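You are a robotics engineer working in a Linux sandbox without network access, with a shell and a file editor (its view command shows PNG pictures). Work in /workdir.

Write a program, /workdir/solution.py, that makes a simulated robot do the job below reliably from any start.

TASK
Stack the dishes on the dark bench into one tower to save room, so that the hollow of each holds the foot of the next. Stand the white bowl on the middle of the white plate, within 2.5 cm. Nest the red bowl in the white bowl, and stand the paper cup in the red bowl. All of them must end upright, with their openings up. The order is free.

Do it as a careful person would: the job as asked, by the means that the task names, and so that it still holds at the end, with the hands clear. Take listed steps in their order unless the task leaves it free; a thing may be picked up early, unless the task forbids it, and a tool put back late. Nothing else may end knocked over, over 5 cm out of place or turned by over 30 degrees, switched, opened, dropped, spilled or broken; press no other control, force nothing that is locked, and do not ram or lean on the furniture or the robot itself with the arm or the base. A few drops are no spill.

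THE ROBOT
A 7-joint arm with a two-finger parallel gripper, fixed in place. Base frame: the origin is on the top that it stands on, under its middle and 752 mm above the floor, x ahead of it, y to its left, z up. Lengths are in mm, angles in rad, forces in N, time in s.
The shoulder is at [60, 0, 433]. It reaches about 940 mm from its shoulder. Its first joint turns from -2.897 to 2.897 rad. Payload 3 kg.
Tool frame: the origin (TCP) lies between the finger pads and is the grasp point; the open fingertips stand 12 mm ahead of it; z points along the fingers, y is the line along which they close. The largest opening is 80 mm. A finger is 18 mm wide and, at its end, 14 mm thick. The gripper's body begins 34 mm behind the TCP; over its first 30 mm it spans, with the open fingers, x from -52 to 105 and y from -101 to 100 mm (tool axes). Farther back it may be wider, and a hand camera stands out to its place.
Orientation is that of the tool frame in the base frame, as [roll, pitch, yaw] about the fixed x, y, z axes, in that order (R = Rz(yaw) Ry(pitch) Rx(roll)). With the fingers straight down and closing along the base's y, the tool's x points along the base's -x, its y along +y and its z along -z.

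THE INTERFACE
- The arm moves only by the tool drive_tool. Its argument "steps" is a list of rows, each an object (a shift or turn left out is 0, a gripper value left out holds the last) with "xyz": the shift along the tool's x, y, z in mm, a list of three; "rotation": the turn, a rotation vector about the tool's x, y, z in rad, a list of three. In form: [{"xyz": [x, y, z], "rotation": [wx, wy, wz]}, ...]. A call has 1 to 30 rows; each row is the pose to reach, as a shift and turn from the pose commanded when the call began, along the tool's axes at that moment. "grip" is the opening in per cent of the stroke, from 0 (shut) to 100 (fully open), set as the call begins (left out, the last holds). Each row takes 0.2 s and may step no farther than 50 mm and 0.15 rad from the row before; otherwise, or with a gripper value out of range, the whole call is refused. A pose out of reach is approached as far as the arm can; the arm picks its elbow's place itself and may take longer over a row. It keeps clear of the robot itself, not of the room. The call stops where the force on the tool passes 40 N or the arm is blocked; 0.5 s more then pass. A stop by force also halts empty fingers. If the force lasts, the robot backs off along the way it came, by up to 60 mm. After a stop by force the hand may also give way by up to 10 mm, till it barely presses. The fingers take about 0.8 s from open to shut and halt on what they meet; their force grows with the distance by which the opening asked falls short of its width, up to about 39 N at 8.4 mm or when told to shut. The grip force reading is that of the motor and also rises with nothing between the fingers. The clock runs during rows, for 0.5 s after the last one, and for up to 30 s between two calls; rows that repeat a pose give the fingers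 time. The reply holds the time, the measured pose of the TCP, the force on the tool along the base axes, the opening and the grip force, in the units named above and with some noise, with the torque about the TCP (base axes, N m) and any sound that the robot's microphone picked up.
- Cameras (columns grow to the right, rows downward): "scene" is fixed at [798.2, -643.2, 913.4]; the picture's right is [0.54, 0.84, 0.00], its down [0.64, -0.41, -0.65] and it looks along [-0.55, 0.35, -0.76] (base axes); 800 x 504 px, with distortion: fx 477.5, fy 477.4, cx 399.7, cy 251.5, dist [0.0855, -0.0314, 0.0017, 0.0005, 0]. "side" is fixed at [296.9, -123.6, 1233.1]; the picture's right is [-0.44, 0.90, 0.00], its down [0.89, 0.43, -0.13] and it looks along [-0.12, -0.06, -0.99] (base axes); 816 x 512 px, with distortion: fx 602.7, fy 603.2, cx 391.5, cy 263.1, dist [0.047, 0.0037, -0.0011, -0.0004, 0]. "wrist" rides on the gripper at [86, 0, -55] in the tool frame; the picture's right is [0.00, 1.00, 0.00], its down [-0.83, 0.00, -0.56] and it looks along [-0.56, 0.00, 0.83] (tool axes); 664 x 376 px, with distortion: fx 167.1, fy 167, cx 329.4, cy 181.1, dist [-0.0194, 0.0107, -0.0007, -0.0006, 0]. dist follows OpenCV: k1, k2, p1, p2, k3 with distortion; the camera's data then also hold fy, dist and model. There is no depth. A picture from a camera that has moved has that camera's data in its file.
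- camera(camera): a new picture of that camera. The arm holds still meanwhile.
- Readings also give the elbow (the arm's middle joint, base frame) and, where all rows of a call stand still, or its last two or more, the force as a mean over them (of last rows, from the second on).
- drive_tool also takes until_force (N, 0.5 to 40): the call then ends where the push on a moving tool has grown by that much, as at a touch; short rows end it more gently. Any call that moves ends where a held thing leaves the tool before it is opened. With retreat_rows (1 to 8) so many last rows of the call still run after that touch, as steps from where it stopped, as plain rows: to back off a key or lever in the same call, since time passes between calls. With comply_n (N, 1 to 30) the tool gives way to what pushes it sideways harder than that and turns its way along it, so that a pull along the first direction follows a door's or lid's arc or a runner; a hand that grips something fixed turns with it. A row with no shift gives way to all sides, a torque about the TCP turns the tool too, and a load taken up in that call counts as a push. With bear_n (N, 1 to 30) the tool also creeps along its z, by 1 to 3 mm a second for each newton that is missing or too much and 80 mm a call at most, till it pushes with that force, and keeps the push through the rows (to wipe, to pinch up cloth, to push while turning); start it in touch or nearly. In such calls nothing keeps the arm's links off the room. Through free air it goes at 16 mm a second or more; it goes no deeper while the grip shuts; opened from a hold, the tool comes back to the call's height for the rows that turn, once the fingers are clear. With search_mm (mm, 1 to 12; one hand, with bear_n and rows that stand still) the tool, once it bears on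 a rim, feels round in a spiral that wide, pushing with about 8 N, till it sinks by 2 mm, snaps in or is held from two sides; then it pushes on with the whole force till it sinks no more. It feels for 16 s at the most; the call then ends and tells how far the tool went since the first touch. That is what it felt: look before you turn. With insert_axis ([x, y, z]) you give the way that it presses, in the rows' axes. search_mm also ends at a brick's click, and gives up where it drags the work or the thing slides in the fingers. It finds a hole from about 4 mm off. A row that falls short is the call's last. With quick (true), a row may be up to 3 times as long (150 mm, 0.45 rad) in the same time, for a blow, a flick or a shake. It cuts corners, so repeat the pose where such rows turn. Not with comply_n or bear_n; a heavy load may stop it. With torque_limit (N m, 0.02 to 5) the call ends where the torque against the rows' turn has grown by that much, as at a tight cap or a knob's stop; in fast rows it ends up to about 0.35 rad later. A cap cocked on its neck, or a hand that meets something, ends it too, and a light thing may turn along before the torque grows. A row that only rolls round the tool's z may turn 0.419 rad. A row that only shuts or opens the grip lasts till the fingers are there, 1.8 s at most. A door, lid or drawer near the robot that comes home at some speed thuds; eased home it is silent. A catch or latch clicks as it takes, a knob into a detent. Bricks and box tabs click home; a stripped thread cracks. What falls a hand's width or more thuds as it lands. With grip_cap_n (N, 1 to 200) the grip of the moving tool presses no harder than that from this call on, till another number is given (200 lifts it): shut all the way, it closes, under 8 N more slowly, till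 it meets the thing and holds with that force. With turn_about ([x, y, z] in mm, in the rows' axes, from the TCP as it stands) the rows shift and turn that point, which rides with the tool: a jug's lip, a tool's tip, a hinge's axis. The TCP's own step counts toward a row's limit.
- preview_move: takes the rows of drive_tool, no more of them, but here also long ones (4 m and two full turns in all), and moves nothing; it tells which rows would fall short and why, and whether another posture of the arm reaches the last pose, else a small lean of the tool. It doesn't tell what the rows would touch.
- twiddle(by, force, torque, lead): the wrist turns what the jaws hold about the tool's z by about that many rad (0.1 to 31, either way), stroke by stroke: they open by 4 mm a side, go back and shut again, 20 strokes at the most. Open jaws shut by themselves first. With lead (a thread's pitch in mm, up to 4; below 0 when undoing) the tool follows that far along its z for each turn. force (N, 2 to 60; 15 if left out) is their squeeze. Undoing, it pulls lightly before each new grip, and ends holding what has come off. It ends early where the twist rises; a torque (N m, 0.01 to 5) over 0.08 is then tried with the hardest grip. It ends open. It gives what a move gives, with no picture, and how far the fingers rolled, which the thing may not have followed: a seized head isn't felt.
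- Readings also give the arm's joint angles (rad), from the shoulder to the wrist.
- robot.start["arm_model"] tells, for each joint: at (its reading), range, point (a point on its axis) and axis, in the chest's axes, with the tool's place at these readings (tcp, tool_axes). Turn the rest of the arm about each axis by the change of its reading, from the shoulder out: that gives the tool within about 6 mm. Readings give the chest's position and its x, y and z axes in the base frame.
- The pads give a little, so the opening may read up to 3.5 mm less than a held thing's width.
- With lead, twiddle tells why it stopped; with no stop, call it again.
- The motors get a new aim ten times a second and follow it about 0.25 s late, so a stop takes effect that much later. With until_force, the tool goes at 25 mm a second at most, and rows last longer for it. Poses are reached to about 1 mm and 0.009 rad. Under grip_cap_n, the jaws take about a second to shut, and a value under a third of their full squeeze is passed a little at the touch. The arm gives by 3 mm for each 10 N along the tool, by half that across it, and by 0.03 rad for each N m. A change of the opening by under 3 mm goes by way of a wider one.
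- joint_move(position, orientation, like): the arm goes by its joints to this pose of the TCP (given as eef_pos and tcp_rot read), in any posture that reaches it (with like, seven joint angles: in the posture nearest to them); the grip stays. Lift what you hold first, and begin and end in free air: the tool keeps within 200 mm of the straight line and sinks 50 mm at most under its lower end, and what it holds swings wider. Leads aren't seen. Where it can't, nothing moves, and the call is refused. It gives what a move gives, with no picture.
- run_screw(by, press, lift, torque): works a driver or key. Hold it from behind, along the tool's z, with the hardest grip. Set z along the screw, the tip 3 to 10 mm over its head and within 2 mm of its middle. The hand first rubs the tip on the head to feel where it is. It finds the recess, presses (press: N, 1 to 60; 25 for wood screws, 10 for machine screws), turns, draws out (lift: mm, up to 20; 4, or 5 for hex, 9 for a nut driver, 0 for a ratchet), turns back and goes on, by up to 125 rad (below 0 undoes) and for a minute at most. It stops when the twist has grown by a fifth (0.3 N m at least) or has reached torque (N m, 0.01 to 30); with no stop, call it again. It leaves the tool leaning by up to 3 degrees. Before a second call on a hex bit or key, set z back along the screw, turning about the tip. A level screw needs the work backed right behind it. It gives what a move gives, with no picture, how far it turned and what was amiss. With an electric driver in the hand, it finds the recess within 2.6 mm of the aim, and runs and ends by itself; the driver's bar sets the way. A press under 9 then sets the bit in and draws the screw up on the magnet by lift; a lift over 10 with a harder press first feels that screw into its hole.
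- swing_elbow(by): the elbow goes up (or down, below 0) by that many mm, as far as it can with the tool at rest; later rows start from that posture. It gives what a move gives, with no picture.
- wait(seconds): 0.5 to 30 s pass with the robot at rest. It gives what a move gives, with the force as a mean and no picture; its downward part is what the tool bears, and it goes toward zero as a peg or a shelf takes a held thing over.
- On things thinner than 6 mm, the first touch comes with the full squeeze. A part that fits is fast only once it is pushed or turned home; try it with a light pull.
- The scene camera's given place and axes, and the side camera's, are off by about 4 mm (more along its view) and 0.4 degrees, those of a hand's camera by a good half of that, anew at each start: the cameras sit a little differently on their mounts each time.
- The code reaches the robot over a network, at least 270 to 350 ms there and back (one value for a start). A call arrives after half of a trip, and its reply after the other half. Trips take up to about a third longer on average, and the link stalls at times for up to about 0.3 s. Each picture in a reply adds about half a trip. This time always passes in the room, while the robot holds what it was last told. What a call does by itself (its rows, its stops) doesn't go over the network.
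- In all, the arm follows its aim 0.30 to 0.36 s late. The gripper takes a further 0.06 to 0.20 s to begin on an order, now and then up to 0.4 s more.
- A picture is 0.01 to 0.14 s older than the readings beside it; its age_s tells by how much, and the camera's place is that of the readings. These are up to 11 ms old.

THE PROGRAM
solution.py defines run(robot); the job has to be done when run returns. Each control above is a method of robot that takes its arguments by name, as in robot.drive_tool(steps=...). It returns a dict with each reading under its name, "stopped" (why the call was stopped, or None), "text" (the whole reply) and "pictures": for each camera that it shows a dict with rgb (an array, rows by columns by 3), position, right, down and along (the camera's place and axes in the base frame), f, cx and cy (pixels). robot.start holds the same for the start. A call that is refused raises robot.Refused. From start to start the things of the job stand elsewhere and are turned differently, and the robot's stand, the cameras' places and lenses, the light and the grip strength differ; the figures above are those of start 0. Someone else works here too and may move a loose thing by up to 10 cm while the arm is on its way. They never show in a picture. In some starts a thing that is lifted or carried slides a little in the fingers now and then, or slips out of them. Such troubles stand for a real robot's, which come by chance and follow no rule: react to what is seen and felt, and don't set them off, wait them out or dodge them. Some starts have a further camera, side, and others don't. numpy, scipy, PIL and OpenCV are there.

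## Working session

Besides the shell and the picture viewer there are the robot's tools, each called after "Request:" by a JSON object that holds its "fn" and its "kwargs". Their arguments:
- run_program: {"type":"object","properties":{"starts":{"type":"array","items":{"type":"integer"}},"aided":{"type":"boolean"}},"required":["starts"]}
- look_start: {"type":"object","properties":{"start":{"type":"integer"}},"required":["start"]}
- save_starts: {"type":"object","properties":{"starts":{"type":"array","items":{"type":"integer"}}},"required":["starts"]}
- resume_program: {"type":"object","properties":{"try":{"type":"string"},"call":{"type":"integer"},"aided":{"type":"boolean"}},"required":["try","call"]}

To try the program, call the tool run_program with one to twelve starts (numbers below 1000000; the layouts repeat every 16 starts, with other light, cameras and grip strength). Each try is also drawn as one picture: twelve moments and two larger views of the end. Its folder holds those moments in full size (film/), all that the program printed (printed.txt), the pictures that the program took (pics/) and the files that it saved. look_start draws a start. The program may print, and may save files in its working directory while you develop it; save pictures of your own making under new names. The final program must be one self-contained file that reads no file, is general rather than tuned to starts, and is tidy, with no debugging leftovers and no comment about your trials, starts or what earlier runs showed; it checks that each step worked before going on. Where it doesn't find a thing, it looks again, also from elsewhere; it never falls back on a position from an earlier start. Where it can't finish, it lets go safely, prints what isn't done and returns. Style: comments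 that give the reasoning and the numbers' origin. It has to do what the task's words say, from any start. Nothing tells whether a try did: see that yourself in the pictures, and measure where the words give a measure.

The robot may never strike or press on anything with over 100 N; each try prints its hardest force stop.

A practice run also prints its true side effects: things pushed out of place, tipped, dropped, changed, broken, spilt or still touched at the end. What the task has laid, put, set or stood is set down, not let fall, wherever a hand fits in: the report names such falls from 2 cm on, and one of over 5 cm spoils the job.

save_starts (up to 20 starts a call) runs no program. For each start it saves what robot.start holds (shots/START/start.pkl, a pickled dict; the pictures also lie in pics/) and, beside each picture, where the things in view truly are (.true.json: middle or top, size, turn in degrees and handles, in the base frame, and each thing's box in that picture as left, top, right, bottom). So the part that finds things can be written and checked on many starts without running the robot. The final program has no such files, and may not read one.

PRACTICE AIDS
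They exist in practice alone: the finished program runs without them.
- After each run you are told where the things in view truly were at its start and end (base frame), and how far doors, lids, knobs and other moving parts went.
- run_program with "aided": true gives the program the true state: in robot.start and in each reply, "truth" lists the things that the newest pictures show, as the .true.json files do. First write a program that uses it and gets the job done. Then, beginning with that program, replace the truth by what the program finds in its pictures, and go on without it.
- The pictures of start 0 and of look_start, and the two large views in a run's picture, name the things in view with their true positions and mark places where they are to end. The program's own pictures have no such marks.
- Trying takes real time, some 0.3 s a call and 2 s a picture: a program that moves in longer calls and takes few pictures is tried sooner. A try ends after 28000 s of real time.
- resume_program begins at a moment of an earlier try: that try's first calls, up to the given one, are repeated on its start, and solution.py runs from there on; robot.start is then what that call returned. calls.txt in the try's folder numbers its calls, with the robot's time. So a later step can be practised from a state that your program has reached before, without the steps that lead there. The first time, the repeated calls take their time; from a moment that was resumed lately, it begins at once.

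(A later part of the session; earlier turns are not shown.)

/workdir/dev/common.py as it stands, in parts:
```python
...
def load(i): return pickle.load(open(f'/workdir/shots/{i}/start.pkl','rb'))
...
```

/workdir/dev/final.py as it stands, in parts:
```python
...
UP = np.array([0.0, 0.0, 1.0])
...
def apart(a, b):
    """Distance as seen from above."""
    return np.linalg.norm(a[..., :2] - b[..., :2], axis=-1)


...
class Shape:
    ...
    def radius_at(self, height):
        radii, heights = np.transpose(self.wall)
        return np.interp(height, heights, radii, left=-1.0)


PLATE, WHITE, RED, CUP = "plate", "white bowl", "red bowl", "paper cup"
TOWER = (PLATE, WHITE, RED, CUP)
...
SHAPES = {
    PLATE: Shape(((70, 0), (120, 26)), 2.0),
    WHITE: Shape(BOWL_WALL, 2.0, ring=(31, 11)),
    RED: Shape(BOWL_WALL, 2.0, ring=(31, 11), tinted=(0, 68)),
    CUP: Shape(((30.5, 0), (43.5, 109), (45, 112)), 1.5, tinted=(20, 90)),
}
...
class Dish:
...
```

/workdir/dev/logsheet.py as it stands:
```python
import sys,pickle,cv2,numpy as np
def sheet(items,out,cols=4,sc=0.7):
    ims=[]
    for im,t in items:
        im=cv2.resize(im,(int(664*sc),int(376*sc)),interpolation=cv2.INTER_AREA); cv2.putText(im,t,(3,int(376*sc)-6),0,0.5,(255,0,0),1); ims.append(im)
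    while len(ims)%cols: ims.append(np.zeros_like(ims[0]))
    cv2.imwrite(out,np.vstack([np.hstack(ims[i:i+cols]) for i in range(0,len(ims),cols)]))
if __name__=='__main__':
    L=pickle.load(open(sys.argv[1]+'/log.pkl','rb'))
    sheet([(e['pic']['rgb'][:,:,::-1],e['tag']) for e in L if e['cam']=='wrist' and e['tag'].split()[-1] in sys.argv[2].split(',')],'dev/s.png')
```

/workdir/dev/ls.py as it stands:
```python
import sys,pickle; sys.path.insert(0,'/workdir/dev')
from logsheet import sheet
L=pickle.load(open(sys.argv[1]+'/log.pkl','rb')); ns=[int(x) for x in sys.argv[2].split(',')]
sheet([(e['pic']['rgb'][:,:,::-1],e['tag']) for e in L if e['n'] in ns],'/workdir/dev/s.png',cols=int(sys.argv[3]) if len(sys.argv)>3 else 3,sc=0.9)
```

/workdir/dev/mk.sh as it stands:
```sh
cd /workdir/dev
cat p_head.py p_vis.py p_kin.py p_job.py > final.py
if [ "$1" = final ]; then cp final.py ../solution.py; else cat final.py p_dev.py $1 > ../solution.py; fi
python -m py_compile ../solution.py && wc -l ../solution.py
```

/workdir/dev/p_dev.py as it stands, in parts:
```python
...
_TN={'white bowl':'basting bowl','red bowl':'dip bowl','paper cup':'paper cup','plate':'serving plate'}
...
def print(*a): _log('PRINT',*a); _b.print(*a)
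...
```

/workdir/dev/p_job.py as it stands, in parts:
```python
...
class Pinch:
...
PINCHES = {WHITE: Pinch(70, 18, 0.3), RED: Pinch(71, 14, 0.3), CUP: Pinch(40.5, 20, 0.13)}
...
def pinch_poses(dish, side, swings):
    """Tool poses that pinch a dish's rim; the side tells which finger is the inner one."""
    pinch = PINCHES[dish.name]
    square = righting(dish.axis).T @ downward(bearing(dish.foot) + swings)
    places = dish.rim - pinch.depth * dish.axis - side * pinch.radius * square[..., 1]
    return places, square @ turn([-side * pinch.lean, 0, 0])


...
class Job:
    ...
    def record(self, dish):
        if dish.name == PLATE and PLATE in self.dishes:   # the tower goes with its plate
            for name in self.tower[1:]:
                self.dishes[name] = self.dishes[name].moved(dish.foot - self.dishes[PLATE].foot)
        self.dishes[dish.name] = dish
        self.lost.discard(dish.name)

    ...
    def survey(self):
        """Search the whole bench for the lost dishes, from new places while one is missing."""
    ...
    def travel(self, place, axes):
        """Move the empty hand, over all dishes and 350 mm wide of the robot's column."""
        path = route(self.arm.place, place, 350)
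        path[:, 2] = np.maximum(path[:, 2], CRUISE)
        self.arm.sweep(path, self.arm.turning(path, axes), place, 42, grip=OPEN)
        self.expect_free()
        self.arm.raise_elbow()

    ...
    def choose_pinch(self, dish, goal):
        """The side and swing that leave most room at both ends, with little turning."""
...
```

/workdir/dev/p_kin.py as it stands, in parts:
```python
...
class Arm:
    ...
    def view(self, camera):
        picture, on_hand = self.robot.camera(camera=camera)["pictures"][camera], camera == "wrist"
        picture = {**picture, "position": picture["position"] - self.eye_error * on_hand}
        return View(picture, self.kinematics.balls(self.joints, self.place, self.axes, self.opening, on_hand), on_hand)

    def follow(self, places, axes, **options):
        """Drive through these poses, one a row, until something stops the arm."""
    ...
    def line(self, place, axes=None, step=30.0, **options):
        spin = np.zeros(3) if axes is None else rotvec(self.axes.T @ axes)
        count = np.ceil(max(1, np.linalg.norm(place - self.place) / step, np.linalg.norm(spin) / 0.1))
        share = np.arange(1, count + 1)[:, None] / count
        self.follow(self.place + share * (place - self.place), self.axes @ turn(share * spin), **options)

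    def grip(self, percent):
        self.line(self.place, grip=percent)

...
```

```bash
cd /workdir; python dev/ls.py runs/009_start45 21,23,30,31,32,36,43,44,45; cut -c1-230 runs/009_start47/log.txt | grep -n -A1 -B4 "left the tool" | grep "pick\|carry"; cut -c1-230 runs/009_start39/log.txt | grep -B3  "left the tool"
```

```text
51-28 pick 57.0 [84.2, 440.8, 53.4] F [-0.3, 0.0, 0.1] T [-0.01, 0.03, -0.02] w 47.5 0.1 [1.55, 0.65, -0.02, 2.29, -0.16, 0.5, 1.43]  
52-29 pick.grip 58.6 [84.4, 440.6, 53.3] F [0.37, 0.09, 0.09] T [0.0, 0.05, 0.12] w 10.0 21.2 [1.54, 0.65, -0.02, 2.29, -0.16, 0.5, 1.42]  
54:30 carry 64.5 [424.4, -66.9, 164.3] F [0.0, 0.2, -0.6] T [0.01, 0.03, 0.0] w 0.2 16.9 [0.61, 0.28, -0.7, 2.61, 0.19, 0.62, 1.17] stopped in row 24: the held thing left the tool; the commanded pose is 
120-70 pick 127.6 [421.4, 19.7, 80.5] F [-0.2, 0.1, 0.9] T [0.0, 0.04, 0.01] w 47.9 0.0 [0.28, 0.48, -0.17, 2.56, -0.28, 0.41, -1.73]  
121-71 pick.grip 129.2 [421.4, 20.3, 80.0] F [0.15, 1.56, 0.46] T [0.05, -0.13, -0.17] w 12.2 20.8 [0.28, 0.48, -0.17, 2.57, -0.28, 0.41, -1.73]  
123:72 carry 131.8 [426.2, -48.2, 163.0] F [0.2, 0.3, -0.4] T [0.01, 0.01, 0.0] w 0.2 16.7 [0.13, 0.21, -0.22, 2.63, -0.18, 0.59, -1.88] stopped in row 7: the held thing left the tool; the commanded pose is  
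149 pick 306.7 [222.9, -630.0, 92.7] F [-0.3, -0.5, -0.2] T [-0.04, 0.0, -0.05] w 48.4 0.1 [-1.38, 0.88, 0.06, 1.64, 0.03, 0.74, -1.09]  
150 pick.grip 308.7 [223.5, -630.2, 93.2] F [0.1, -0.14, 0.33] T [0.09, 0.0, 0.02] w 4.2 23.1 [-1.38, 0.88, 0.06, 1.64, 0.03, 0.74, -1.08]  
   HOLD paper cup foot [235.5, -592.7, -0.0] tilt 0.0 m 0.96 err [-0.5, -0.7, -0.0] tt 0 
151 carry 311.4 [339.2, -543.0, 143.2] F [1.2, 0.2, 0.1] T [-0.05, 0.09, 0.0] w 0.1 17.2 [-1.24, 0.68, 0.14, 1.87, -0.04, 0.72, -1.04] stopped in row 9: the held thing left the tool; the commanded pose is  
```

View /workdir/dev/s.png

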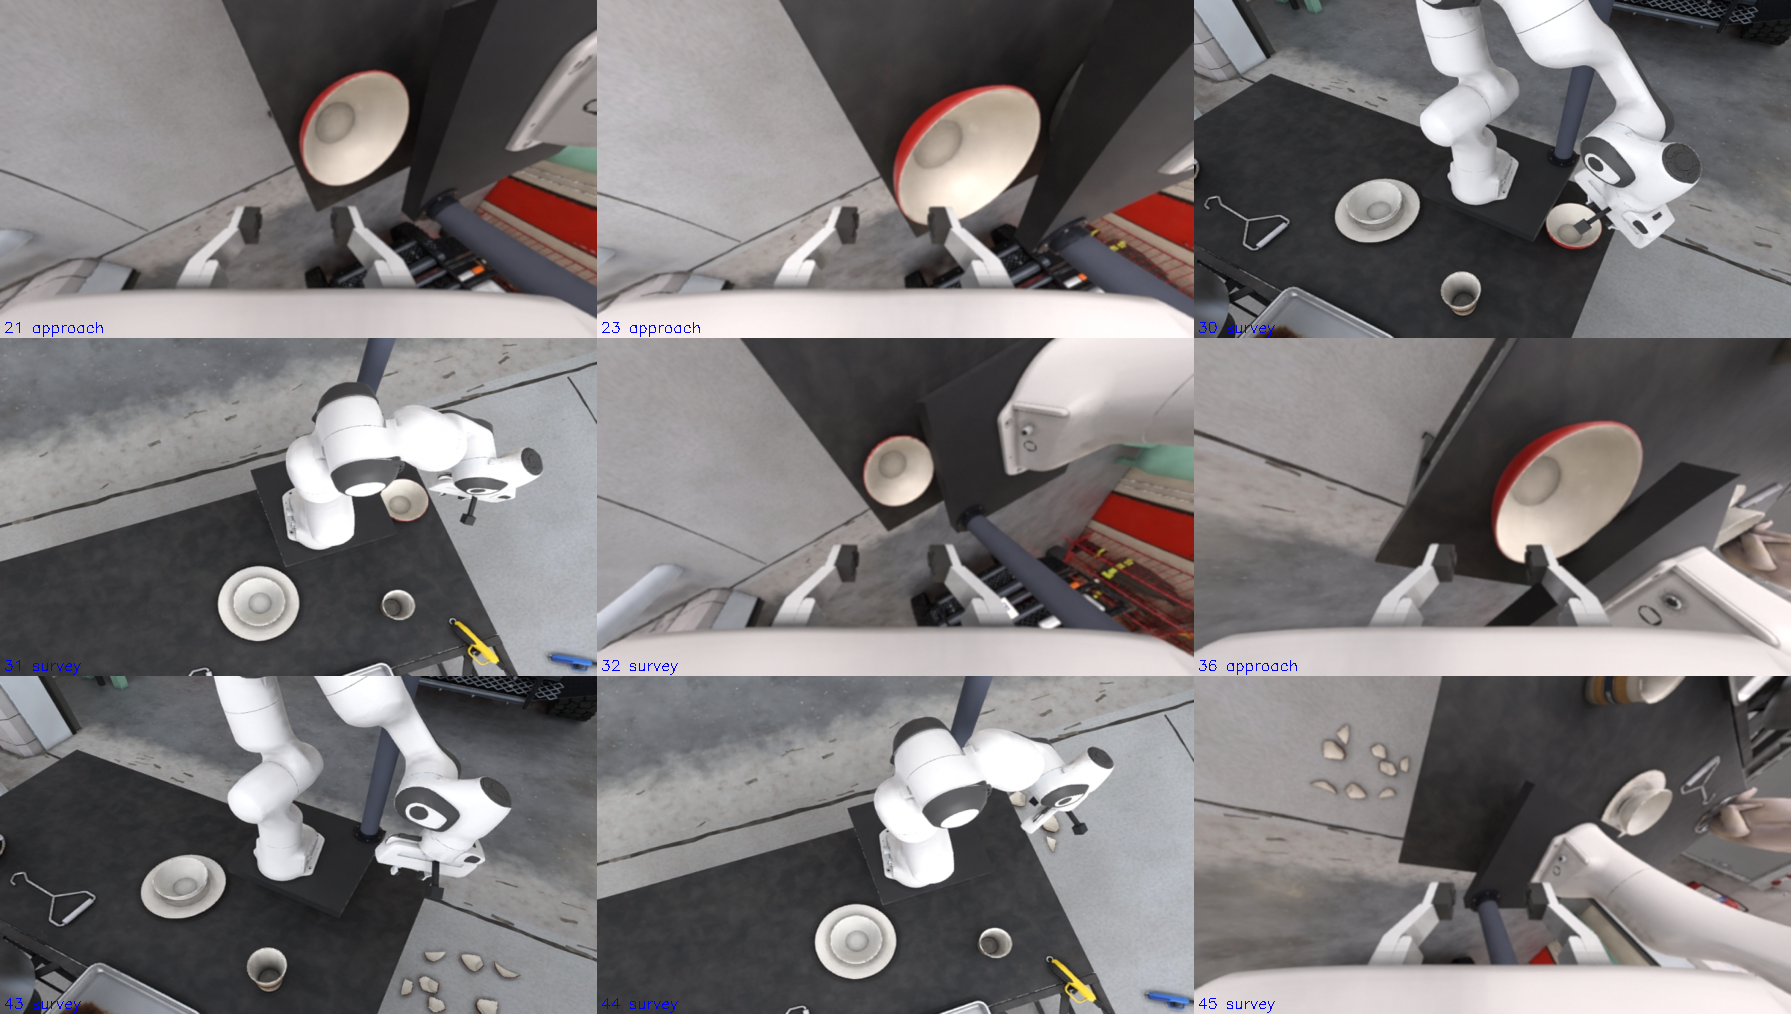

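```bash
cd /workdir/dev; cat > x_pinch.py <<'EOF'

def _run(robot):
    job=Job(robot); a=job.arm; name=RED
    def truth():
        a.view('wrist'); t=_T[_TN[name]]; return np.array(t['centre']),t['tilt']
    job.survey(); out=[]
    side,swing=job.choose_pinch(job.dishes[name],job.dishes[name])
    first=True
    for depth in (8,14,19,24,28):
        for lean in (0.2,0.3,0.4,0.5):
            PINCHES[name]=Pinch(float(SHAPES[name].radius_at(68-depth))-2,depth,lean)
            if first:
                p,R=pinch_poses(job.dishes[name],side,swing); job.travel(p-110*R[:,2],R); first=False
            for k in range(3):
                c,t=truth(); d=Dish(name,c-34*UP); p,R=pinch_poses(d,side,swing); a.line(p-55*R[:,2],R,grip=60)
                if np.linalg.norm(truth()[0]-c)<4: break
            a.line(p,R,step=10,until_force=5); miss=np.linalg.norm(a.place-p); a.grip(0); w0=a.opening
            a.line(a.place+30*UP,step=10); w1=a.opening; c1,t1=truth()
            out.append('d%d l%.1f miss%.0f w%.1f %.1f sh%s t%d'%(depth,lean,miss,w0,w1,(c1-c-30*UP).astype(int).tolist(),t1))
            a.line(a.place-45*UP,step=5,until_force=3); a.grip(60); a.line(a.place-55*a.axes[:,2])
    print('\n'.join(out))
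EOF
sh mk.sh x_pinch.py
```

```text
981 ../solution.py
```

Request:
{"fn": "run_program", "kwargs": {"starts": [1,9], "aided": true}}

```text
start 1: the program ran to its end; ended at 323 s after 204 calls; force stops 0; side effects: none; picture: runs/010_start1/film.png
truly, at the start (base frame, mm): basting bowl middle [180.0, 360.0, 34.0], turned -53.0 degrees; serving plate middle [440.0, 34.0, 13.0], turned 139.0 degrees; dip bowl middle [569.0, -201.0, 34.0], turned -63.0 degrees; paper cup middle [335.0, -145.0, 56.0], turned -140.0 degrees
truly, at the end (base frame, mm): basting bowl middle [180.0, 360.0, 34.0], turned -53.0 degrees; serving plate middle [440.0, 34.0, 13.0], turned 139.0 degrees; dip bowl middle [602.0, -140.0, 34.0], turned -72.0 degrees; paper cup middle [335.0, -145.0, 56.0], turned -140.0 degrees
d8 l0.2 miss1 w5.5 4.9 sh[2, 5, -10] t7
d8 l0.3 miss0 w4.4 4.3 sh[-1, 1, -1] t1
d8 l0.4 miss2 w4.6 4.6 sh[0, 0, 5] t5
d8 l0.5 miss1 w4.1 4.1 sh[-4, -1, 12] t10
d14 l0.2 miss1 w9.7 9.9 sh[-1, 1, -7] t5
d14 l0.3 miss0 w9.7 9.7 sh[0, -1, 1] t0
d14 l0.4 miss2 w9.7 9.7 sh[-2, -3, 10] t6
d14 l0.5 miss1 w9.8 9.8 sh[-2, -3, 13] t12
d19 l0.2 miss0 w10.3 10.1 sh[0, 2, -7] t6
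d19 l0.3 miss2 w9.8 9.8 sh[1, 0, 0] t0
d19 l0.4 miss1 w9.7 9.7 sh[0, -2, 7] t5
d19 l0.5 miss1 w11.5 11.4 sh[0, -1, 1] t1
d24 l0.2 miss2 w11.3 9.9 sh[-1, -1, -11] t9
d24 l0.3 miss3 w10.9 9.8 sh[1, 0, -8] t6
d24 l0.4 miss2 w10.2 10.2 sh[0, -2, 1] t0
d24 l0.5 miss1 w10.6 10.5 sh[0, 1, 0] t0
d28 l0.2 miss1 w7.5 4.5 sh[3, 4, -19] t17
d28 l0.3 miss3 w6.6 4.8 sh[5, 4, -13] t12
d28 l0.4 miss2 w6.0 5.6 sh[2, 3, -6] t5
d28 l0.5 miss1 w5.7 5.7 sh[1, 1, 1] t1

start 9: the program crashed; ended at 318 s after 200 calls; force stops 0; side effects: dip bowl broken; picture: runs/010_start9/film.png
truly, at the start (base frame, mm): basting bowl middle [383.0, 176.0, 34.0], turned -140.0 degrees; serving plate middle [351.0, -87.0, 13.0], turned -87.0 degrees; dip bowl middle [332.0, -449.0, 34.0], turned -92.0 degrees; paper cup middle [83.0, -417.0, 56.0], turned 156.0 degrees
truly, at the end (base frame, mm): basting bowl middle [383.0, 176.0, 34.0], turned -140.0 degrees; serving plate middle [351.0, -87.0, 13.0], turned -87.0 degrees; dip bowl middle [6398.0, -8980.0, -60779.0], turned 108.0 degrees; paper cup middle [83.0, -417.0, 56.0], turned 156.0 degrees
Traceback (most recent call last):
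  File "solution.py", line 959, in run
    try: _run(_R(robot))
         ~~~~^^^^^^^^^^^
  File "solution.py", line 975, in _run
    c,t=truth(); d=Dish(name,c-34*UP); p,R=pinch_poses(d,side,swing); a.line(p-55*R[:,2],R,grip=60)
                                                                      ~~~~~~^^^^^^^^^^^^^^^^^^^^^^^
  File "solution.py", line 527, in line
    self.follow(self.place + share * (place - self.place), self.axes @ turn(share * spin), **options)
    ~~~~~~~~~~~^^^^^^^^^^^^^^^^^^^^^^^^^^^^^^^^^^^^^^^^^^^^^^^^^^^^^^^^^^^^^^^^^^^^^^^^^^^^^^^^^^^^^^
  File "solution.py", line 519, in follow
    self.note(self.robot.drive_tool(steps=rows, **options))
              ~~~~~~~~~~~~~~~~~~~~~^^^^^^^^^^^^^^^^^^^^^^^
Refused: row 1 steps farther than a row can; nothing moved
```

```bash
cd /workdir; grep -v PIC runs/010_start9/log.txt | cut -c1-200 | tail -22; python - <<'EOF'
import pickle
for r in ('9',):
    L=pickle.load(open(f'runs/010_start{r}/log.pkl','rb'))
    print([(e['n'],e['width'],e['truth']['dip bowl']['centre'],e['truth']['dip bowl']['tilt']) for e in L if e['width']<20])
    print([(e['n'],e['truth']['dip bowl']['centre']) for e in L[-5:]])
EOF
```

```text
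168 _run 272.9 [341.1, -494.9, 39.6] F [-0.6, -0.7, 0.4] T [0.02, 0.02, -0.03] w 48.4 0.1 [-1.05, 0.85, -0.01, 1.88, 0.18, 0.59, -1.23]  
169 _run.grip 274.8 [341.6, -494.4, 41.2] F [0.11, 1.09, 2.88] T [0.61, 0.01, 0.0] w 7.8 36.4 [-1.06, 0.85, -0.01, 1.87, 0.19, 0.62, -1.23]  
170 _run 276.4 [340.5, -493.3, 68.2] F [-0.6, 0.0, -2.7] T [-0.19, 0.01, 0.0] w 4.6 35.7 [-1.05, 0.78, -0.02, 1.93, 0.18, 0.62, -1.22]  
172 _run 278.6 [340.4, -495.4, 63.6] F [0.4, -0.9, 0.6] T [0.03, 0.0, 0.02] w 4.6 36.4 [-1.05, 0.79, -0.02, 1.91, 0.18, 0.62, -1.23] stopped in row 4: the force on the tool changed by as much as was a
173 _run.grip 280.2 [340.6, -494.5, 63.2] F [0.0, 0.09, -1.12] T [0.02, -0.01, 0.02] w 47.9 0.1 [-1.05, 0.79, -0.02, 1.91, 0.18, 0.63, -1.23]  
174 _run 281.6 [339.7, -505.6, 117.8] F [0.2, 0.3, 0.0] T [-0.01, -0.02, 0.02] w 47.9 0.1 [-1.05, 0.68, -0.03, 1.93, 0.17, 0.72, -1.22]  
176 _run 283.6 [337.6, -540.2, 93.1] F [0.2, -0.2, 0.7] T [0.0, -0.01, -0.03] w 47.9 0.1 [-1.11, 0.84, -0.02, 1.69, 0.19, 0.89, -1.24]  
178 _run 287.4 [337.6, -526.3, 39.3] F [0.4, -0.6, 0.1] T [0.0, -0.05, 0.01] w 47.9 0.0 [-1.11, 0.94, -0.01, 1.69, 0.2, 0.8, -1.25]  
179 _run.grip 289.6 [338.0, -525.1, 41.4] F [-0.27, 2.62, 4.59] T [0.73, -0.09, 0.03] w 6.4 36.7 [-1.11, 0.94, -0.0, 1.67, 0.21, 0.83, -1.25]  
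180 _run 291.6 [338.0, -524.8, 70.0] F [0.6, -0.5, -2.9] T [-0.18, 0.04, 0.02] w 4.8 36.0 [-1.1, 0.86, -0.01, 1.74, 0.2, 0.81, -1.24]  
182 _run 294.1 [338.7, -524.5, 56.2] F [0.3, 0.8, -1.8] T [-0.09, 0.0, -0.04] w 4.8 36.2 [-1.1, 0.89, -0.01, 1.72, 0.21, 0.8, -1.25] stopped in row 5: the force on the tool changed by as much as was a
183 _run.grip 295.8 [338.5, -524.3, 56.6] F [-0.17, 0.3, -1.71] T [0.08, 0.02, -0.02] w 48.2 0.0 [-1.1, 0.89, -0.01, 1.72, 0.21, 0.81, -1.25]  
184 _run 297.3 [338.2, -542.6, 108.6] F [0.4, -0.6, -0.3] T [0.0, 0.05, 0.02] w 48.2 0.0 [-1.11, 0.81, -0.02, 1.7, 0.19, 0.91, -1.24]  
186 _run 299.3 [337.2, -582.2, 90.2] F [0.0, 0.6, -0.8] T [0.02, 0.03, -0.01] w 48.2 0.1 [-1.16, 1.0, -0.02, 1.37, 0.2, 1.14, -1.23]  
188 _run 303.0 [337.4, -563.4, 41.4] F [0.2, 0.2, -0.4] T [-0.02, -0.03, -0.03] w 48.2 0.1 [-1.15, 1.06, -0.01, 1.42, 0.21, 1.02, -1.24]  
189 _run.grip 305.0 [337.1, -563.0, 42.4] F [-0.24, 0.6, 1.85] T [0.42, -0.01, 0.07] w 10.0 35.7 [-1.16, 1.06, -0.0, 1.41, 0.22, 1.05, -1.25]  
190 _run 306.8 [336.7, -563.0, 70.6] F [-0.3, 0.7, -3.3] T [-0.21, 0.0, -0.02] w 4.9 35.7 [-1.15, 0.98, -0.01, 1.48, 0.22, 1.04, -1.24]  
192 _run 309.7 [336.6, -562.8, 47.4] F [-0.3, 0.3, -2.3] T [-0.13, -0.03, 0.0] w 5.0 36.1 [-1.15, 1.04, -0.0, 1.44, 0.22, 1.03, -1.24] stopped in row 7: the force on the tool changed by as much as was
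193 _run.grip 311.3 [336.7, -563.0, 47.6] F [0.06, 0.06, -1.12] T [0.03, -0.01, -0.04] w 48.4 0.1 [-1.15, 1.04, -0.0, 1.44, 0.22, 1.03, -1.24]  
194 _run 312.8 [335.8, -583.8, 97.4] F [0.4, -0.8, 0.0] T [0.0, 0.01, 0.0] w 48.5 0.2 [-1.16, 0.98, -0.01, 1.39, 0.2, 1.13, -1.23]  
196 _run 314.8 [334.8, -627.0, 100.3] F [-0.9, -0.1, -0.6] T [0.02, -0.01, 0.02] w 48.5 0.1 [-1.22, 1.24, -0.0, 0.9, 0.21, 1.46, -1.2]  ['heard: crash']
199 _run 317.5 [339.4, -631.8, 50.7] F [0.1, 0.3, 0.7] T [-0.02, 0.02, -0.01] w 48.5 0.0 [-1.22, 1.5, 0.02, 0.55, 0.19, 1.55, -1.18]  ['out of reach, approached as far as the arm can: row 2 (row 2: th
[(11, 4.9, [332.0, -453.0, 55.0], 6), (21, 4.7, [330.0, -459.0, 62.0], 1), (31, 4.9, [331.0, -457.0, 69.0], 5), (41, 4.6, [332.0, -453.0, 75.0], 11), (51, 11.4, [333.0, -447.0, 58.0], 6), (61, 11.5, [334.0, -449.0, 64.0], 0), (71, 11.4, [334.0, -445.0, 72.0], 5), (81, 11.2, [338.0, -439.0, 78.0], 10), (91, 10.8, [339.0, -433.0, 57.0], 7), (101, 10.9, [341.0, -436.0, 62.0], 1), (111, 10.5, [343.0, -435.0, 66.0], 1), (121, 11.8, [341.0, -432.0, 64.0], 0), (131, 10.1, [340.0, -424.0, 52.0], 9), (141, 10.2, [342.0, -431.0, 58.0], 5), (151, 10.3, [340.0, -432.0, 64.0], 1), (161, 10.3, [340.0, -432.0, 63.0], 1), (171, 4.6, [340.0, -436.0, 46.0], 17), (181, 4.8, [341.0, -464.0, 53.0], 11), (191, 4.9, [342.0, -501.0, 59.0], 5)]
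[(187, [342.0, -499.0, 34.0]), (191, [342.0, -501.0, 59.0]), (195, [342.0, -536.0, 44.0]), (197, [6398.0, -8980.0, -60779.0]), (198, [6398.0, -8980.0, -60779.0])]
```

View /workdir/runs/010_start9/film.png

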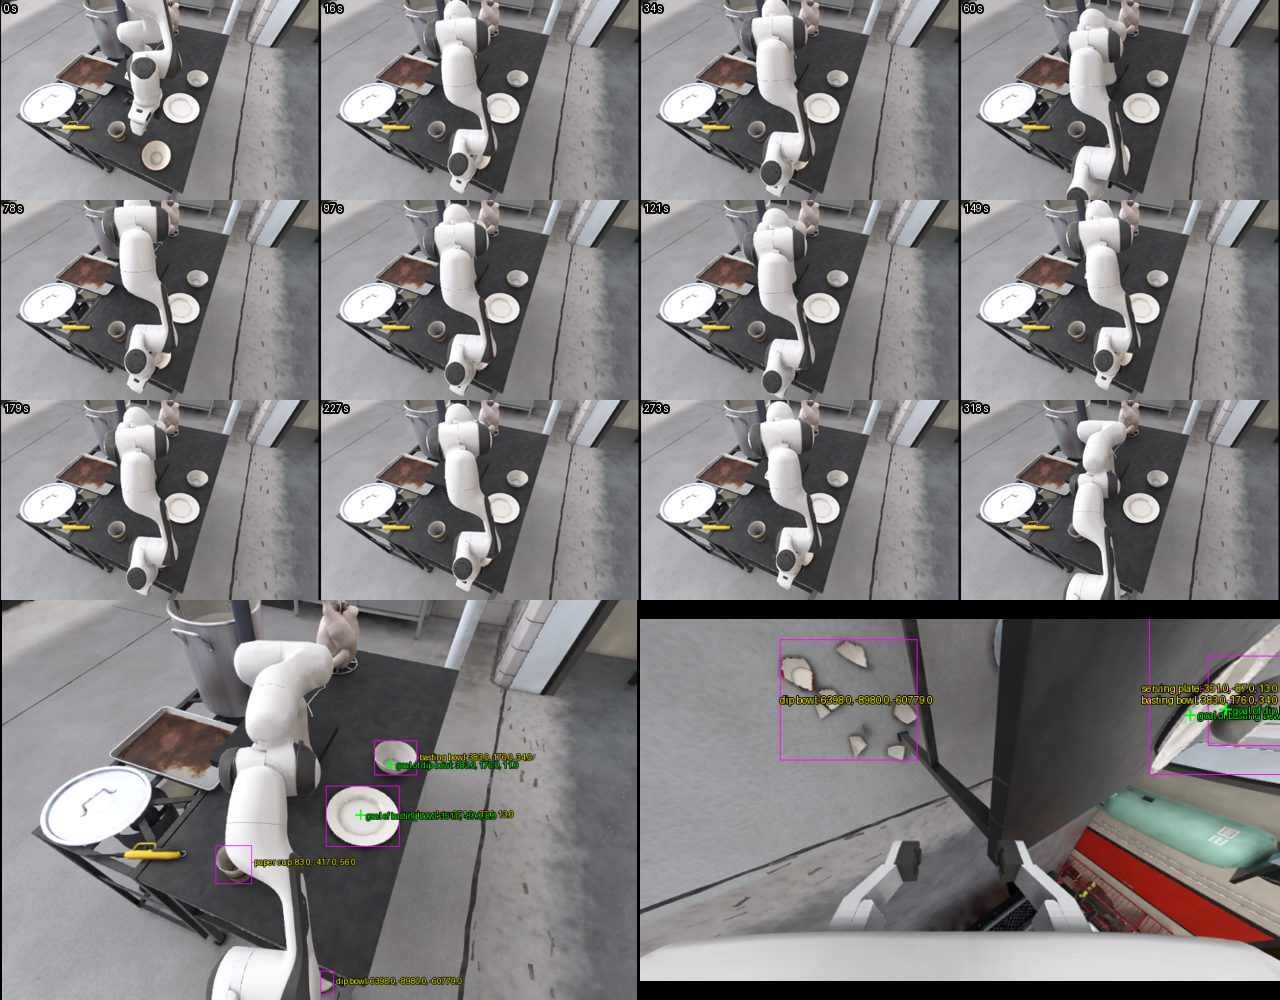

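```bash
cd /workdir/dev; cat > x_hold.py <<'EOF'

def _run(robot):
    job=Job(robot); a=job.arm; name=WHITE
    def truth():
        a.view('wrist'); t=_T[_TN[name]]; return np.array(t['centre']),t['tilt']
    for c in a.cameras: a.view(c)
    for n in TOWER: job.record(Dish(n,np.array(_T[_TN[n]]['centre'])*[1,1,0]))
    out=[]; home=job.dishes[name]
    side,swing=job.choose_pinch(home,home)
    p,R=pinch_poses(home,side,swing); job.travel(p-110*R[:,2],R)
    for i in range(10):
            depth,lean,rad=((14,0.3,71),(24,0.45,66.5))[(i+int(abs(a.robot.start['eef_pos'][0])))%2]
            PINCHES[name]=Pinch(rad,depth,lean)
            c,t=truth()
            if c[2]<0 or t>15: out.append('gone'); break
            for k in range(3):
                d=Dish(name,c-34*UP); p,R=pinch_poses(d,side,swing); a.line(p-55*R[:,2],R,grip=60)
                if i: break
                c0=c; c,t=truth()
                if np.linalg.norm(c0-c)<4: break
            a.line(p,R,step=10,until_force=5); a.grip(0); w0=a.opening; rel=c-a.place
            if w0<1: out.append('miss'); a.grip(60); a.line(a.place+55*UP); continue
            th=np.linspace(0,4*np.pi,22); P=np.vstack([p+UP*15,p+UP*35,p+UP*50+25*np.c_[np.sin(th),0*th,1-np.cos(th)]*[1,0,0.5]])
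            a.follow(P,np.tile(R,(len(P),1,1))); st=a.stopped; w1=a.opening; c1,t1=truth()
            sh=c1-a.place-rel
            if w1<1: out.append('d%d DROP %s moved %.0f t%d'%(depth,st and st[11:17],apart(c1,c),t1))
            elif np.linalg.norm(sh)>4.5 or abs(w1-w0)>1.5: out.append('d%d slide %s t%d w%.0f'%(depth,sh.astype(int).tolist(),t1,w1))
            else: out.append('.')
            if w1>=1: a.line(p-10*UP,step=5,until_force=3)
            a.grip(30); a.line(a.place-55*a.axes[:,2])
    print('; '.join(out))
EOF
sh mk.sh x_hold.py
```

```text
991 ../solution.py
```

Request:
{"fn": "run_program", "kwargs": {"starts": [45,47,39,36,44,48,50,56,57,58,62,64], "aided": true}}

```text
start 45: the program ran to its end; ended at 198 s after 95 calls; force stops 0; side effects: none; picture: runs/011_start45/film.png
truly, at the start (base frame, mm): basting bowl middle [18.0, -481.0, 34.0], turned 176.0 degrees; serving plate middle [224.0, -241.0, 13.0], turned -81.0 degrees; dip bowl middle [53.0, 312.0, 34.0], turned 38.0 degrees; paper cup middle [363.0, 129.0, 56.0], turned -76.0 degrees; lifting hook middle [418.0, -578.0, 7.0], turned -94.0 degrees; frying pot middle [738.0, -478.0, 194.0], turned 93.0 degrees
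truly, at the end (base frame, mm): basting bowl middle [13.0, -479.0, 34.0], turned 170.0 degrees; serving plate middle [224.0, -241.0, 13.0], turned -81.0 degrees; dip bowl middle [53.0, 312.0, 34.0], turned 38.0 degrees; paper cup middle [363.0, 129.0, 56.0], turned -76.0 degrees
.; d24 slide [-1, -1, -8] t9 w11; .; .; d14 slide [0, 0, -8] t0 w3; .; .; d24 slide [0, -1, -6] t6 w10; .; .

start 47: the program ran to its end; ended at 196 s after 96 calls; force stops 0; side effects: none; picture: runs/011_start47/film.png
truly, at the start (base frame, mm): basting bowl middle [189.0, -406.0, 34.0], turned 114.0 degrees; serving plate middle [358.0, -83.0, 13.0], turned -28.0 degrees; dip bowl middle [102.0, 372.0, 34.0], turned -23.0 degrees; paper cup middle [396.0, 194.0, 56.0], turned -166.0 degrees; yellow lighter trigger middle [624.0, 360.0, 12.0], slid to -0.0 (shut 0.0, open 9.0); gas lighter middle [648.0, 377.0, 12.0], turned 23.0 degrees; stained sheet pan middle [792.0, -58.0, 13.0], turned 91.0 degrees
truly, at the end (base frame, mm): basting bowl middle [93.0, -426.0, 34.0], turned 106.0 degrees; serving plate middle [358.0, -83.0, 13.0], turned -28.0 degrees; dip bowl middle [102.0, 372.0, 34.0], turned -23.0 degrees; paper cup middle [396.0, 194.0, 56.0], turned -166.0 degrees
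truly, parts that move: yellow lighter trigger slides from 0 (shut) to 9 (open) mm: -0 at the start, -0 to -0 on the way, -0 at the end
.; d24 slide [-9, -1, -22] t20 w12; .; d24 slide [-8, -1, -20] t18 w10; .; d24 slide [-6, -1, -15] t15 w9; .; d24 slide [-7, 0, -20] t18 w11; .; d24 slide [-7, 0, -20] t20 w11

start 39: the program ran to its end; ended at 189 s after 94 calls; force stops 0; side effects: none; picture: runs/011_start39/film.png
truly, at the start (base frame, mm): basting bowl middle [189.0, -242.0, 34.0], turned -165.0 degrees; serving plate middle [530.0, -343.0, 13.0], turned -46.0 degrees; dip bowl middle [724.0, -571.0, 34.0], turned 1.0 degrees; paper cup middle [236.0, -592.0, 56.0], turned -79.0 degrees; lifting hook middle [-209.0, -240.0, 7.0], turned 131.0 degrees
truly, at the end (base frame, mm): basting bowl middle [246.0, -314.0, 34.0], turned -168.0 degrees; serving plate middle [530.0, -343.0, 13.0], turned -46.0 degrees; dip bowl middle [724.0, -571.0, 34.0], turned 1.0 degrees; paper cup middle [236.0, -592.0, 56.0], turned -79.0 degrees
d24 slide [4, -6, -18] t17 w12; .; d24 slide [2, -6, -18] t18 w10; d14 DROP row 11 moved 33 t0; d24 slide [4, -7, -21] t20 w12; d14 slide [3, -9, -41] t18 w4; d24 slide [4, -6, -24] t21 w12; .; d24 slide [1, -2, -16] t11 w12; .

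start 36: the program ran to its end; ended at 200 s after 95 calls; force stops 0; side effects: none; picture: runs/011_start36/film.png
truly, at the start (base frame, mm): basting bowl middle [59.0, 511.0, 34.0], turned -94.0 degrees; serving plate middle [336.0, 195.0, 13.0], turned -1.0 degrees; dip bowl middle [625.0, -49.0, 34.0], turned -161.0 degrees; paper cup middle [390.0, -177.0, 56.0], turned 31.0 degrees
truly, at the end (base frame, mm): basting bowl middle [66.0, 507.0, 34.0], turned -91.0 degrees; serving plate middle [336.0, 195.0, 13.0], turned -1.0 degrees; dip bowl middle [625.0, -49.0, 34.0], turned -161.0 degrees; paper cup middle [390.0, -177.0, 56.0], turned 31.0 degrees
.; .; .; .; .; .; .; d24 slide [0, 0, -5] t5 w11; .; .

start 44: the program ran to its end; ended at 200 s after 96 calls; force stops 0; side effects: none; picture: runs/011_start44/film.png
truly, at the start (base frame, mm): basting bowl middle [258.0, 540.0, 34.0], turned -73.0 degrees; serving plate middle [315.0, 181.0, 13.0], turned -12.0 degrees; dip bowl middle [424.0, -89.0, 34.0], turned -39.0 degrees; paper cup middle [191.0, -185.0, 56.0], turned 19.0 degrees
truly, at the end (base frame, mm): basting bowl middle [208.0, 597.0, 34.0], turned -67.0 degrees; serving plate middle [315.0, 181.0, 13.0], turned -12.0 degrees; dip bowl middle [424.0, -89.0, 34.0], turned -39.0 degrees; paper cup middle [191.0, -185.0, 56.0], turned 19.0 degrees; lifting hook middle [-68.0, 728.0, 7.0], turned 86.0 degrees
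.; d24 slide [-5, 5, -20] t19 w11; .; d24 slide [-4, 2, -16] t14 w11; d14 slide [-2, 3, -6] t6 w11; d24 slide [-3, 4, -15] t14 w11; .; d24 slide [-6, 4, -21] t20 w11; .; d24 slide [-3, 2, -13] t11 w11

start 48: the program ran to its end; ended at 189 s after 95 calls; force stops 0; side effects: baste bowl broken; baste bowl was dropped, not set down; basting bowl was let fall 6080 cm into its place; picture: runs/011_start48/film.png
truly, at the start (base frame, mm): basting bowl middle [277.0, 105.0, 34.0], turned 10.0 degrees; serving plate middle [101.0, -313.0, 13.0], turned -40.0 degrees; dip bowl middle [296.0, -630.0, 34.0], turned -141.0 degrees; paper cup middle [97.0, -630.0, 56.0], turned -72.0 degrees
truly, at the end (base frame, mm): basting bowl middle [6305.0, -7208.0, -60785.0], turned 165.0 degrees; serving plate middle [101.0, -313.0, 13.0], turned -40.0 degrees; dip bowl middle [296.0, -630.0, 34.0], turned -141.0 degrees; paper cup middle [97.0, -630.0, 56.0], turned -72.0 degrees
d24 slide [8, 3, -29] t24 w15; .; d24 slide [4, 3, -14] t15 w9; .; d24 slide [6, 2, -16] t15 w11; .; d24 slide [8, 4, -23] t21 w12; .; d24 slide [7, 3, -16] t16 w10; d14 DROP row 10 moved 9448 t164

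start 50: the program ran to its end; ended at 192 s after 95 calls; force stops 0; side effects: none; picture: runs/011_start50/film.png
truly, at the start (base frame, mm): basting bowl middle [306.0, 157.0, 34.0], turned 9.0 degrees; serving plate middle [399.0, 448.0, 13.0], turned 122.0 degrees; dip bowl middle [649.0, 662.0, 34.0], turned -60.0 degrees; paper cup middle [705.0, 378.0, 56.0], turned 162.0 degrees
truly, at the end (base frame, mm): basting bowl middle [357.0, 198.0, 34.0], turned 13.0 degrees; serving plate middle [333.0, 380.0, 13.0], turned 123.0 degrees; dip bowl middle [649.0, 662.0, 34.0], turned -60.0 degrees; paper cup middle [705.0, 378.0, 56.0], turned 162.0 degrees
.; d24 slide [3, 2, -15] t15 w11; .; d24 slide [3, 4, -17] t16 w11; .; d24 slide [1, 0, -19] t11 w13; .; d24 slide [5, 5, -18] t17 w11; .; d24 slide [5, 5, -20] t19 w11

start 56: the program ran to its end; ended at 200 s after 94 calls; force stops 0; side effects: none; picture: runs/011_start56/film.png
truly, at the start (base frame, mm): basting bowl middle [333.0, 105.0, 34.0], turned 130.0 degrees; serving plate middle [624.0, 100.0, 13.0], turned -1.0 degrees; dip bowl middle [927.0, 166.0, 34.0], turned -110.0 degrees; paper cup middle [846.0, -110.0, 56.0], turned -43.0 degrees
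truly, at the end (base frame, mm): basting bowl middle [313.0, 98.0, 34.0], turned 144.0 degrees; serving plate middle [624.0, 100.0, 13.0], turned -1.0 degrees; dip bowl middle [927.0, 166.0, 34.0], turned -110.0 degrees; paper cup middle [846.0, -110.0, 56.0], turned -43.0 degrees
.; .; .; .; .; .; d24 slide [1, 0, -6] t5 w10; d14 DROP row 17 moved 15 t0; d24 slide [0, 0, -11] t9 w11; d14 slide [0, 0, -9] t0 w3

start 57: the program ran to its end; ended at 199 s after 95 calls; force stops 0; side effects: none; picture: runs/011_start57/film.png
truly, at the start (base frame, mm): basting bowl middle [383.0, 176.0, 34.0], turned -140.0 degrees; serving plate middle [351.0, -87.0, 13.0], turned -87.0 degrees; dip bowl middle [332.0, -449.0, 34.0], turned -92.0 degrees; paper cup middle [83.0, -417.0, 56.0], turned 156.0 degrees
truly, at the end (base frame, mm): basting bowl middle [381.0, 186.0, 34.0], turned -142.0 degrees; serving plate middle [351.0, -87.0, 13.0], turned -87.0 degrees; dip bowl middle [332.0, -449.0, 34.0], turned -92.0 degrees; paper cup middle [83.0, -417.0, 56.0], turned 156.0 degrees; lifting hook middle [-68.0, 428.0, 7.0], turned 86.0 degrees
.; d24 slide [-3, 4, -15] t13 w12; .; d24 slide [0, 1, -6] t5 w11; .; d24 slide [0, 0, -11] t8 w11; .; .; .; .

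start 58: the program ran to its end; ended at 198 s after 96 calls; force stops 0; side effects: none; picture: runs/011_start58/film.png
truly, at the start (base frame, mm): basting bowl middle [283.0, 317.0, 34.0], turned -141.0 degrees; serving plate middle [266.0, -31.0, 13.0], turned -101.0 degrees; dip bowl middle [391.0, -302.0, 34.0], turned 73.0 degrees; paper cup middle [121.0, -272.0, 56.0], turned 26.0 degrees
truly, at the end (base frame, mm): basting bowl middle [204.0, 375.0, 34.0], turned -131.0 degrees; serving plate middle [266.0, -31.0, 13.0], turned -101.0 degrees; dip bowl middle [391.0, -302.0, 34.0], turned 73.0 degrees; paper cup middle [121.0, -272.0, 56.0], turned 26.0 degrees; lifting hook middle [-68.0, 528.0, 7.0], turned 86.0 degrees
d24 slide [-8, 6, -22] t21 w13; .; d24 slide [-5, 1, -18] t17 w12; .; d24 slide [-6, 4, -20] t19 w11; .; d24 slide [-7, 5, -21] t20 w12; .; d24 slide [-2, 1, -11] t11 w11; .

start 62: the program ran to its end; ended at 191 s after 95 calls; force stops 0; side effects: none; picture: runs/011_start62/film.png
truly, at the start (base frame, mm): basting bowl middle [400.0, 49.0, 34.0], turned -74.0 degrees; serving plate middle [535.0, 295.0, 13.0], turned 53.0 degrees; dip bowl middle [683.0, 609.0, 34.0], turned 46.0 degrees; paper cup middle [750.0, 119.0, 56.0], turned -148.0 degrees
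truly, at the end (base frame, mm): basting bowl middle [462.0, 63.0, 34.0], turned -71.0 degrees; serving plate middle [535.0, 295.0, 13.0], turned 53.0 degrees; dip bowl middle [683.0, 609.0, 34.0], turned 46.0 degrees; paper cup middle [750.0, 119.0, 56.0], turned -148.0 degrees; lifting hook middle [382.0, -280.0, 7.0], turned -139.0 degrees
d24 slide [5, 0, -16] t16 w11; .; d24 slide [2, 1, -11] t10 w11; .; d24 slide [4, 1, -13] t12 w11; .; d24 slide [4, 1, -15] t15 w11; .; d24 slide [5, 2, -16] t15 w11; .

start 64: the program ran to its end; ended at 199 s after 97 calls; force stops 0; side effects: none; picture: runs/011_start64/film.png
truly, at the start (base frame, mm): basting bowl middle [277.0, 105.0, 34.0], turned 10.0 degrees; serving plate middle [101.0, -313.0, 13.0], turned -40.0 degrees; dip bowl middle [296.0, -630.0, 34.0], turned -141.0 degrees; paper cup middle [97.0, -630.0, 56.0], turned -72.0 degrees
truly, at the end (base frame, mm): basting bowl middle [404.0, 177.0, 34.0], turned 19.0 degrees; serving plate middle [101.0, -313.0, 13.0], turned -40.0 degrees; dip bowl middle [296.0, -630.0, 34.0], turned -141.0 degrees; paper cup middle [97.0, -630.0, 56.0], turned -72.0 degrees
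d14 DROP row 10 moved 22 t0; d24 slide [6, 2, -18] t17 w11; .; d24 slide [5, 2, -16] t15 w11; .; d24 slide [5, 2, -10] t12 w8; .; d24 slide [5, 2, -16] t15 w11; d14 slide [0, 1, -9] t1 w3; d24 slide [6, 4, -17] t17 w10
```

```bash
cd /workdir/dev; python - <<'EOF'
s=open('x_hold.py').read()
s=s.replace("depth,lean,rad=((14,0.3,71),(24,0.45,66.5))[(i+int(abs(a.robot.start['eef_pos'][0])))%2]","depth,lean=((18,0.3),(20,0.3),(22,0.3),(20,0.22),(22,0.22),(24,0.3))[i%6]; rad=float(SHAPES[name].radius_at(68-depth))-2")
s=s.replace("range(10)","range(12)")
s=s.replace("if w1>=1: a.line(p-10*UP,step=5,until_force=3)","if w1>=1:\n                a.line(a.place+(home.foot-c1)*[1,1,0]) if apart(home.foot,c1)<30 else 0\n                a.line(a.place-65*UP,step=5,until_force=3)")
s=s.replace("elif np.linalg.norm(sh)>4.5 or abs(w1-w0)>1.5: out.append('d%d slide %s t%d w%.0f'%(depth,sh.astype(int).tolist(),t1,w1))","elif 1: out.append('d%d/%.2f z%d t%d w%.0f'%(depth,lean,sh[2],t1,w1))")
s=s.replace("print('; '.join(out))","print('%.0fN '%a.force+'; '.join(out))").replace("w0=a.opening; rel","w0=a.opening; a.force=a.robot.r.wait(seconds=0.5)['grasp_force'] if i==0 else a.force; rel")
open('x_hold2.py','w').write(s)
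EOF
sh mk.sh x_hold2.py; cd ..; python - <<'EOF'
import pickle
L=pickle.load(open(f'runs/011_start48/log.pkl','rb'))
print([(e['truth']['basting bowl']['centre']) for e in L[-8:]])
EOF
```

```text
993 ../solution.py
[[347.0, 136.0, 34.0], [354.0, 141.0, 61.0], [368.0, 147.0, 34.0], [368.0, 148.0, 81.0], [367.0, 146.0, 34.0], [372.0, 151.0, 67.0], [389.0, 159.0, 34.0], [6305.0, -7208.0, -60785.0]]
```

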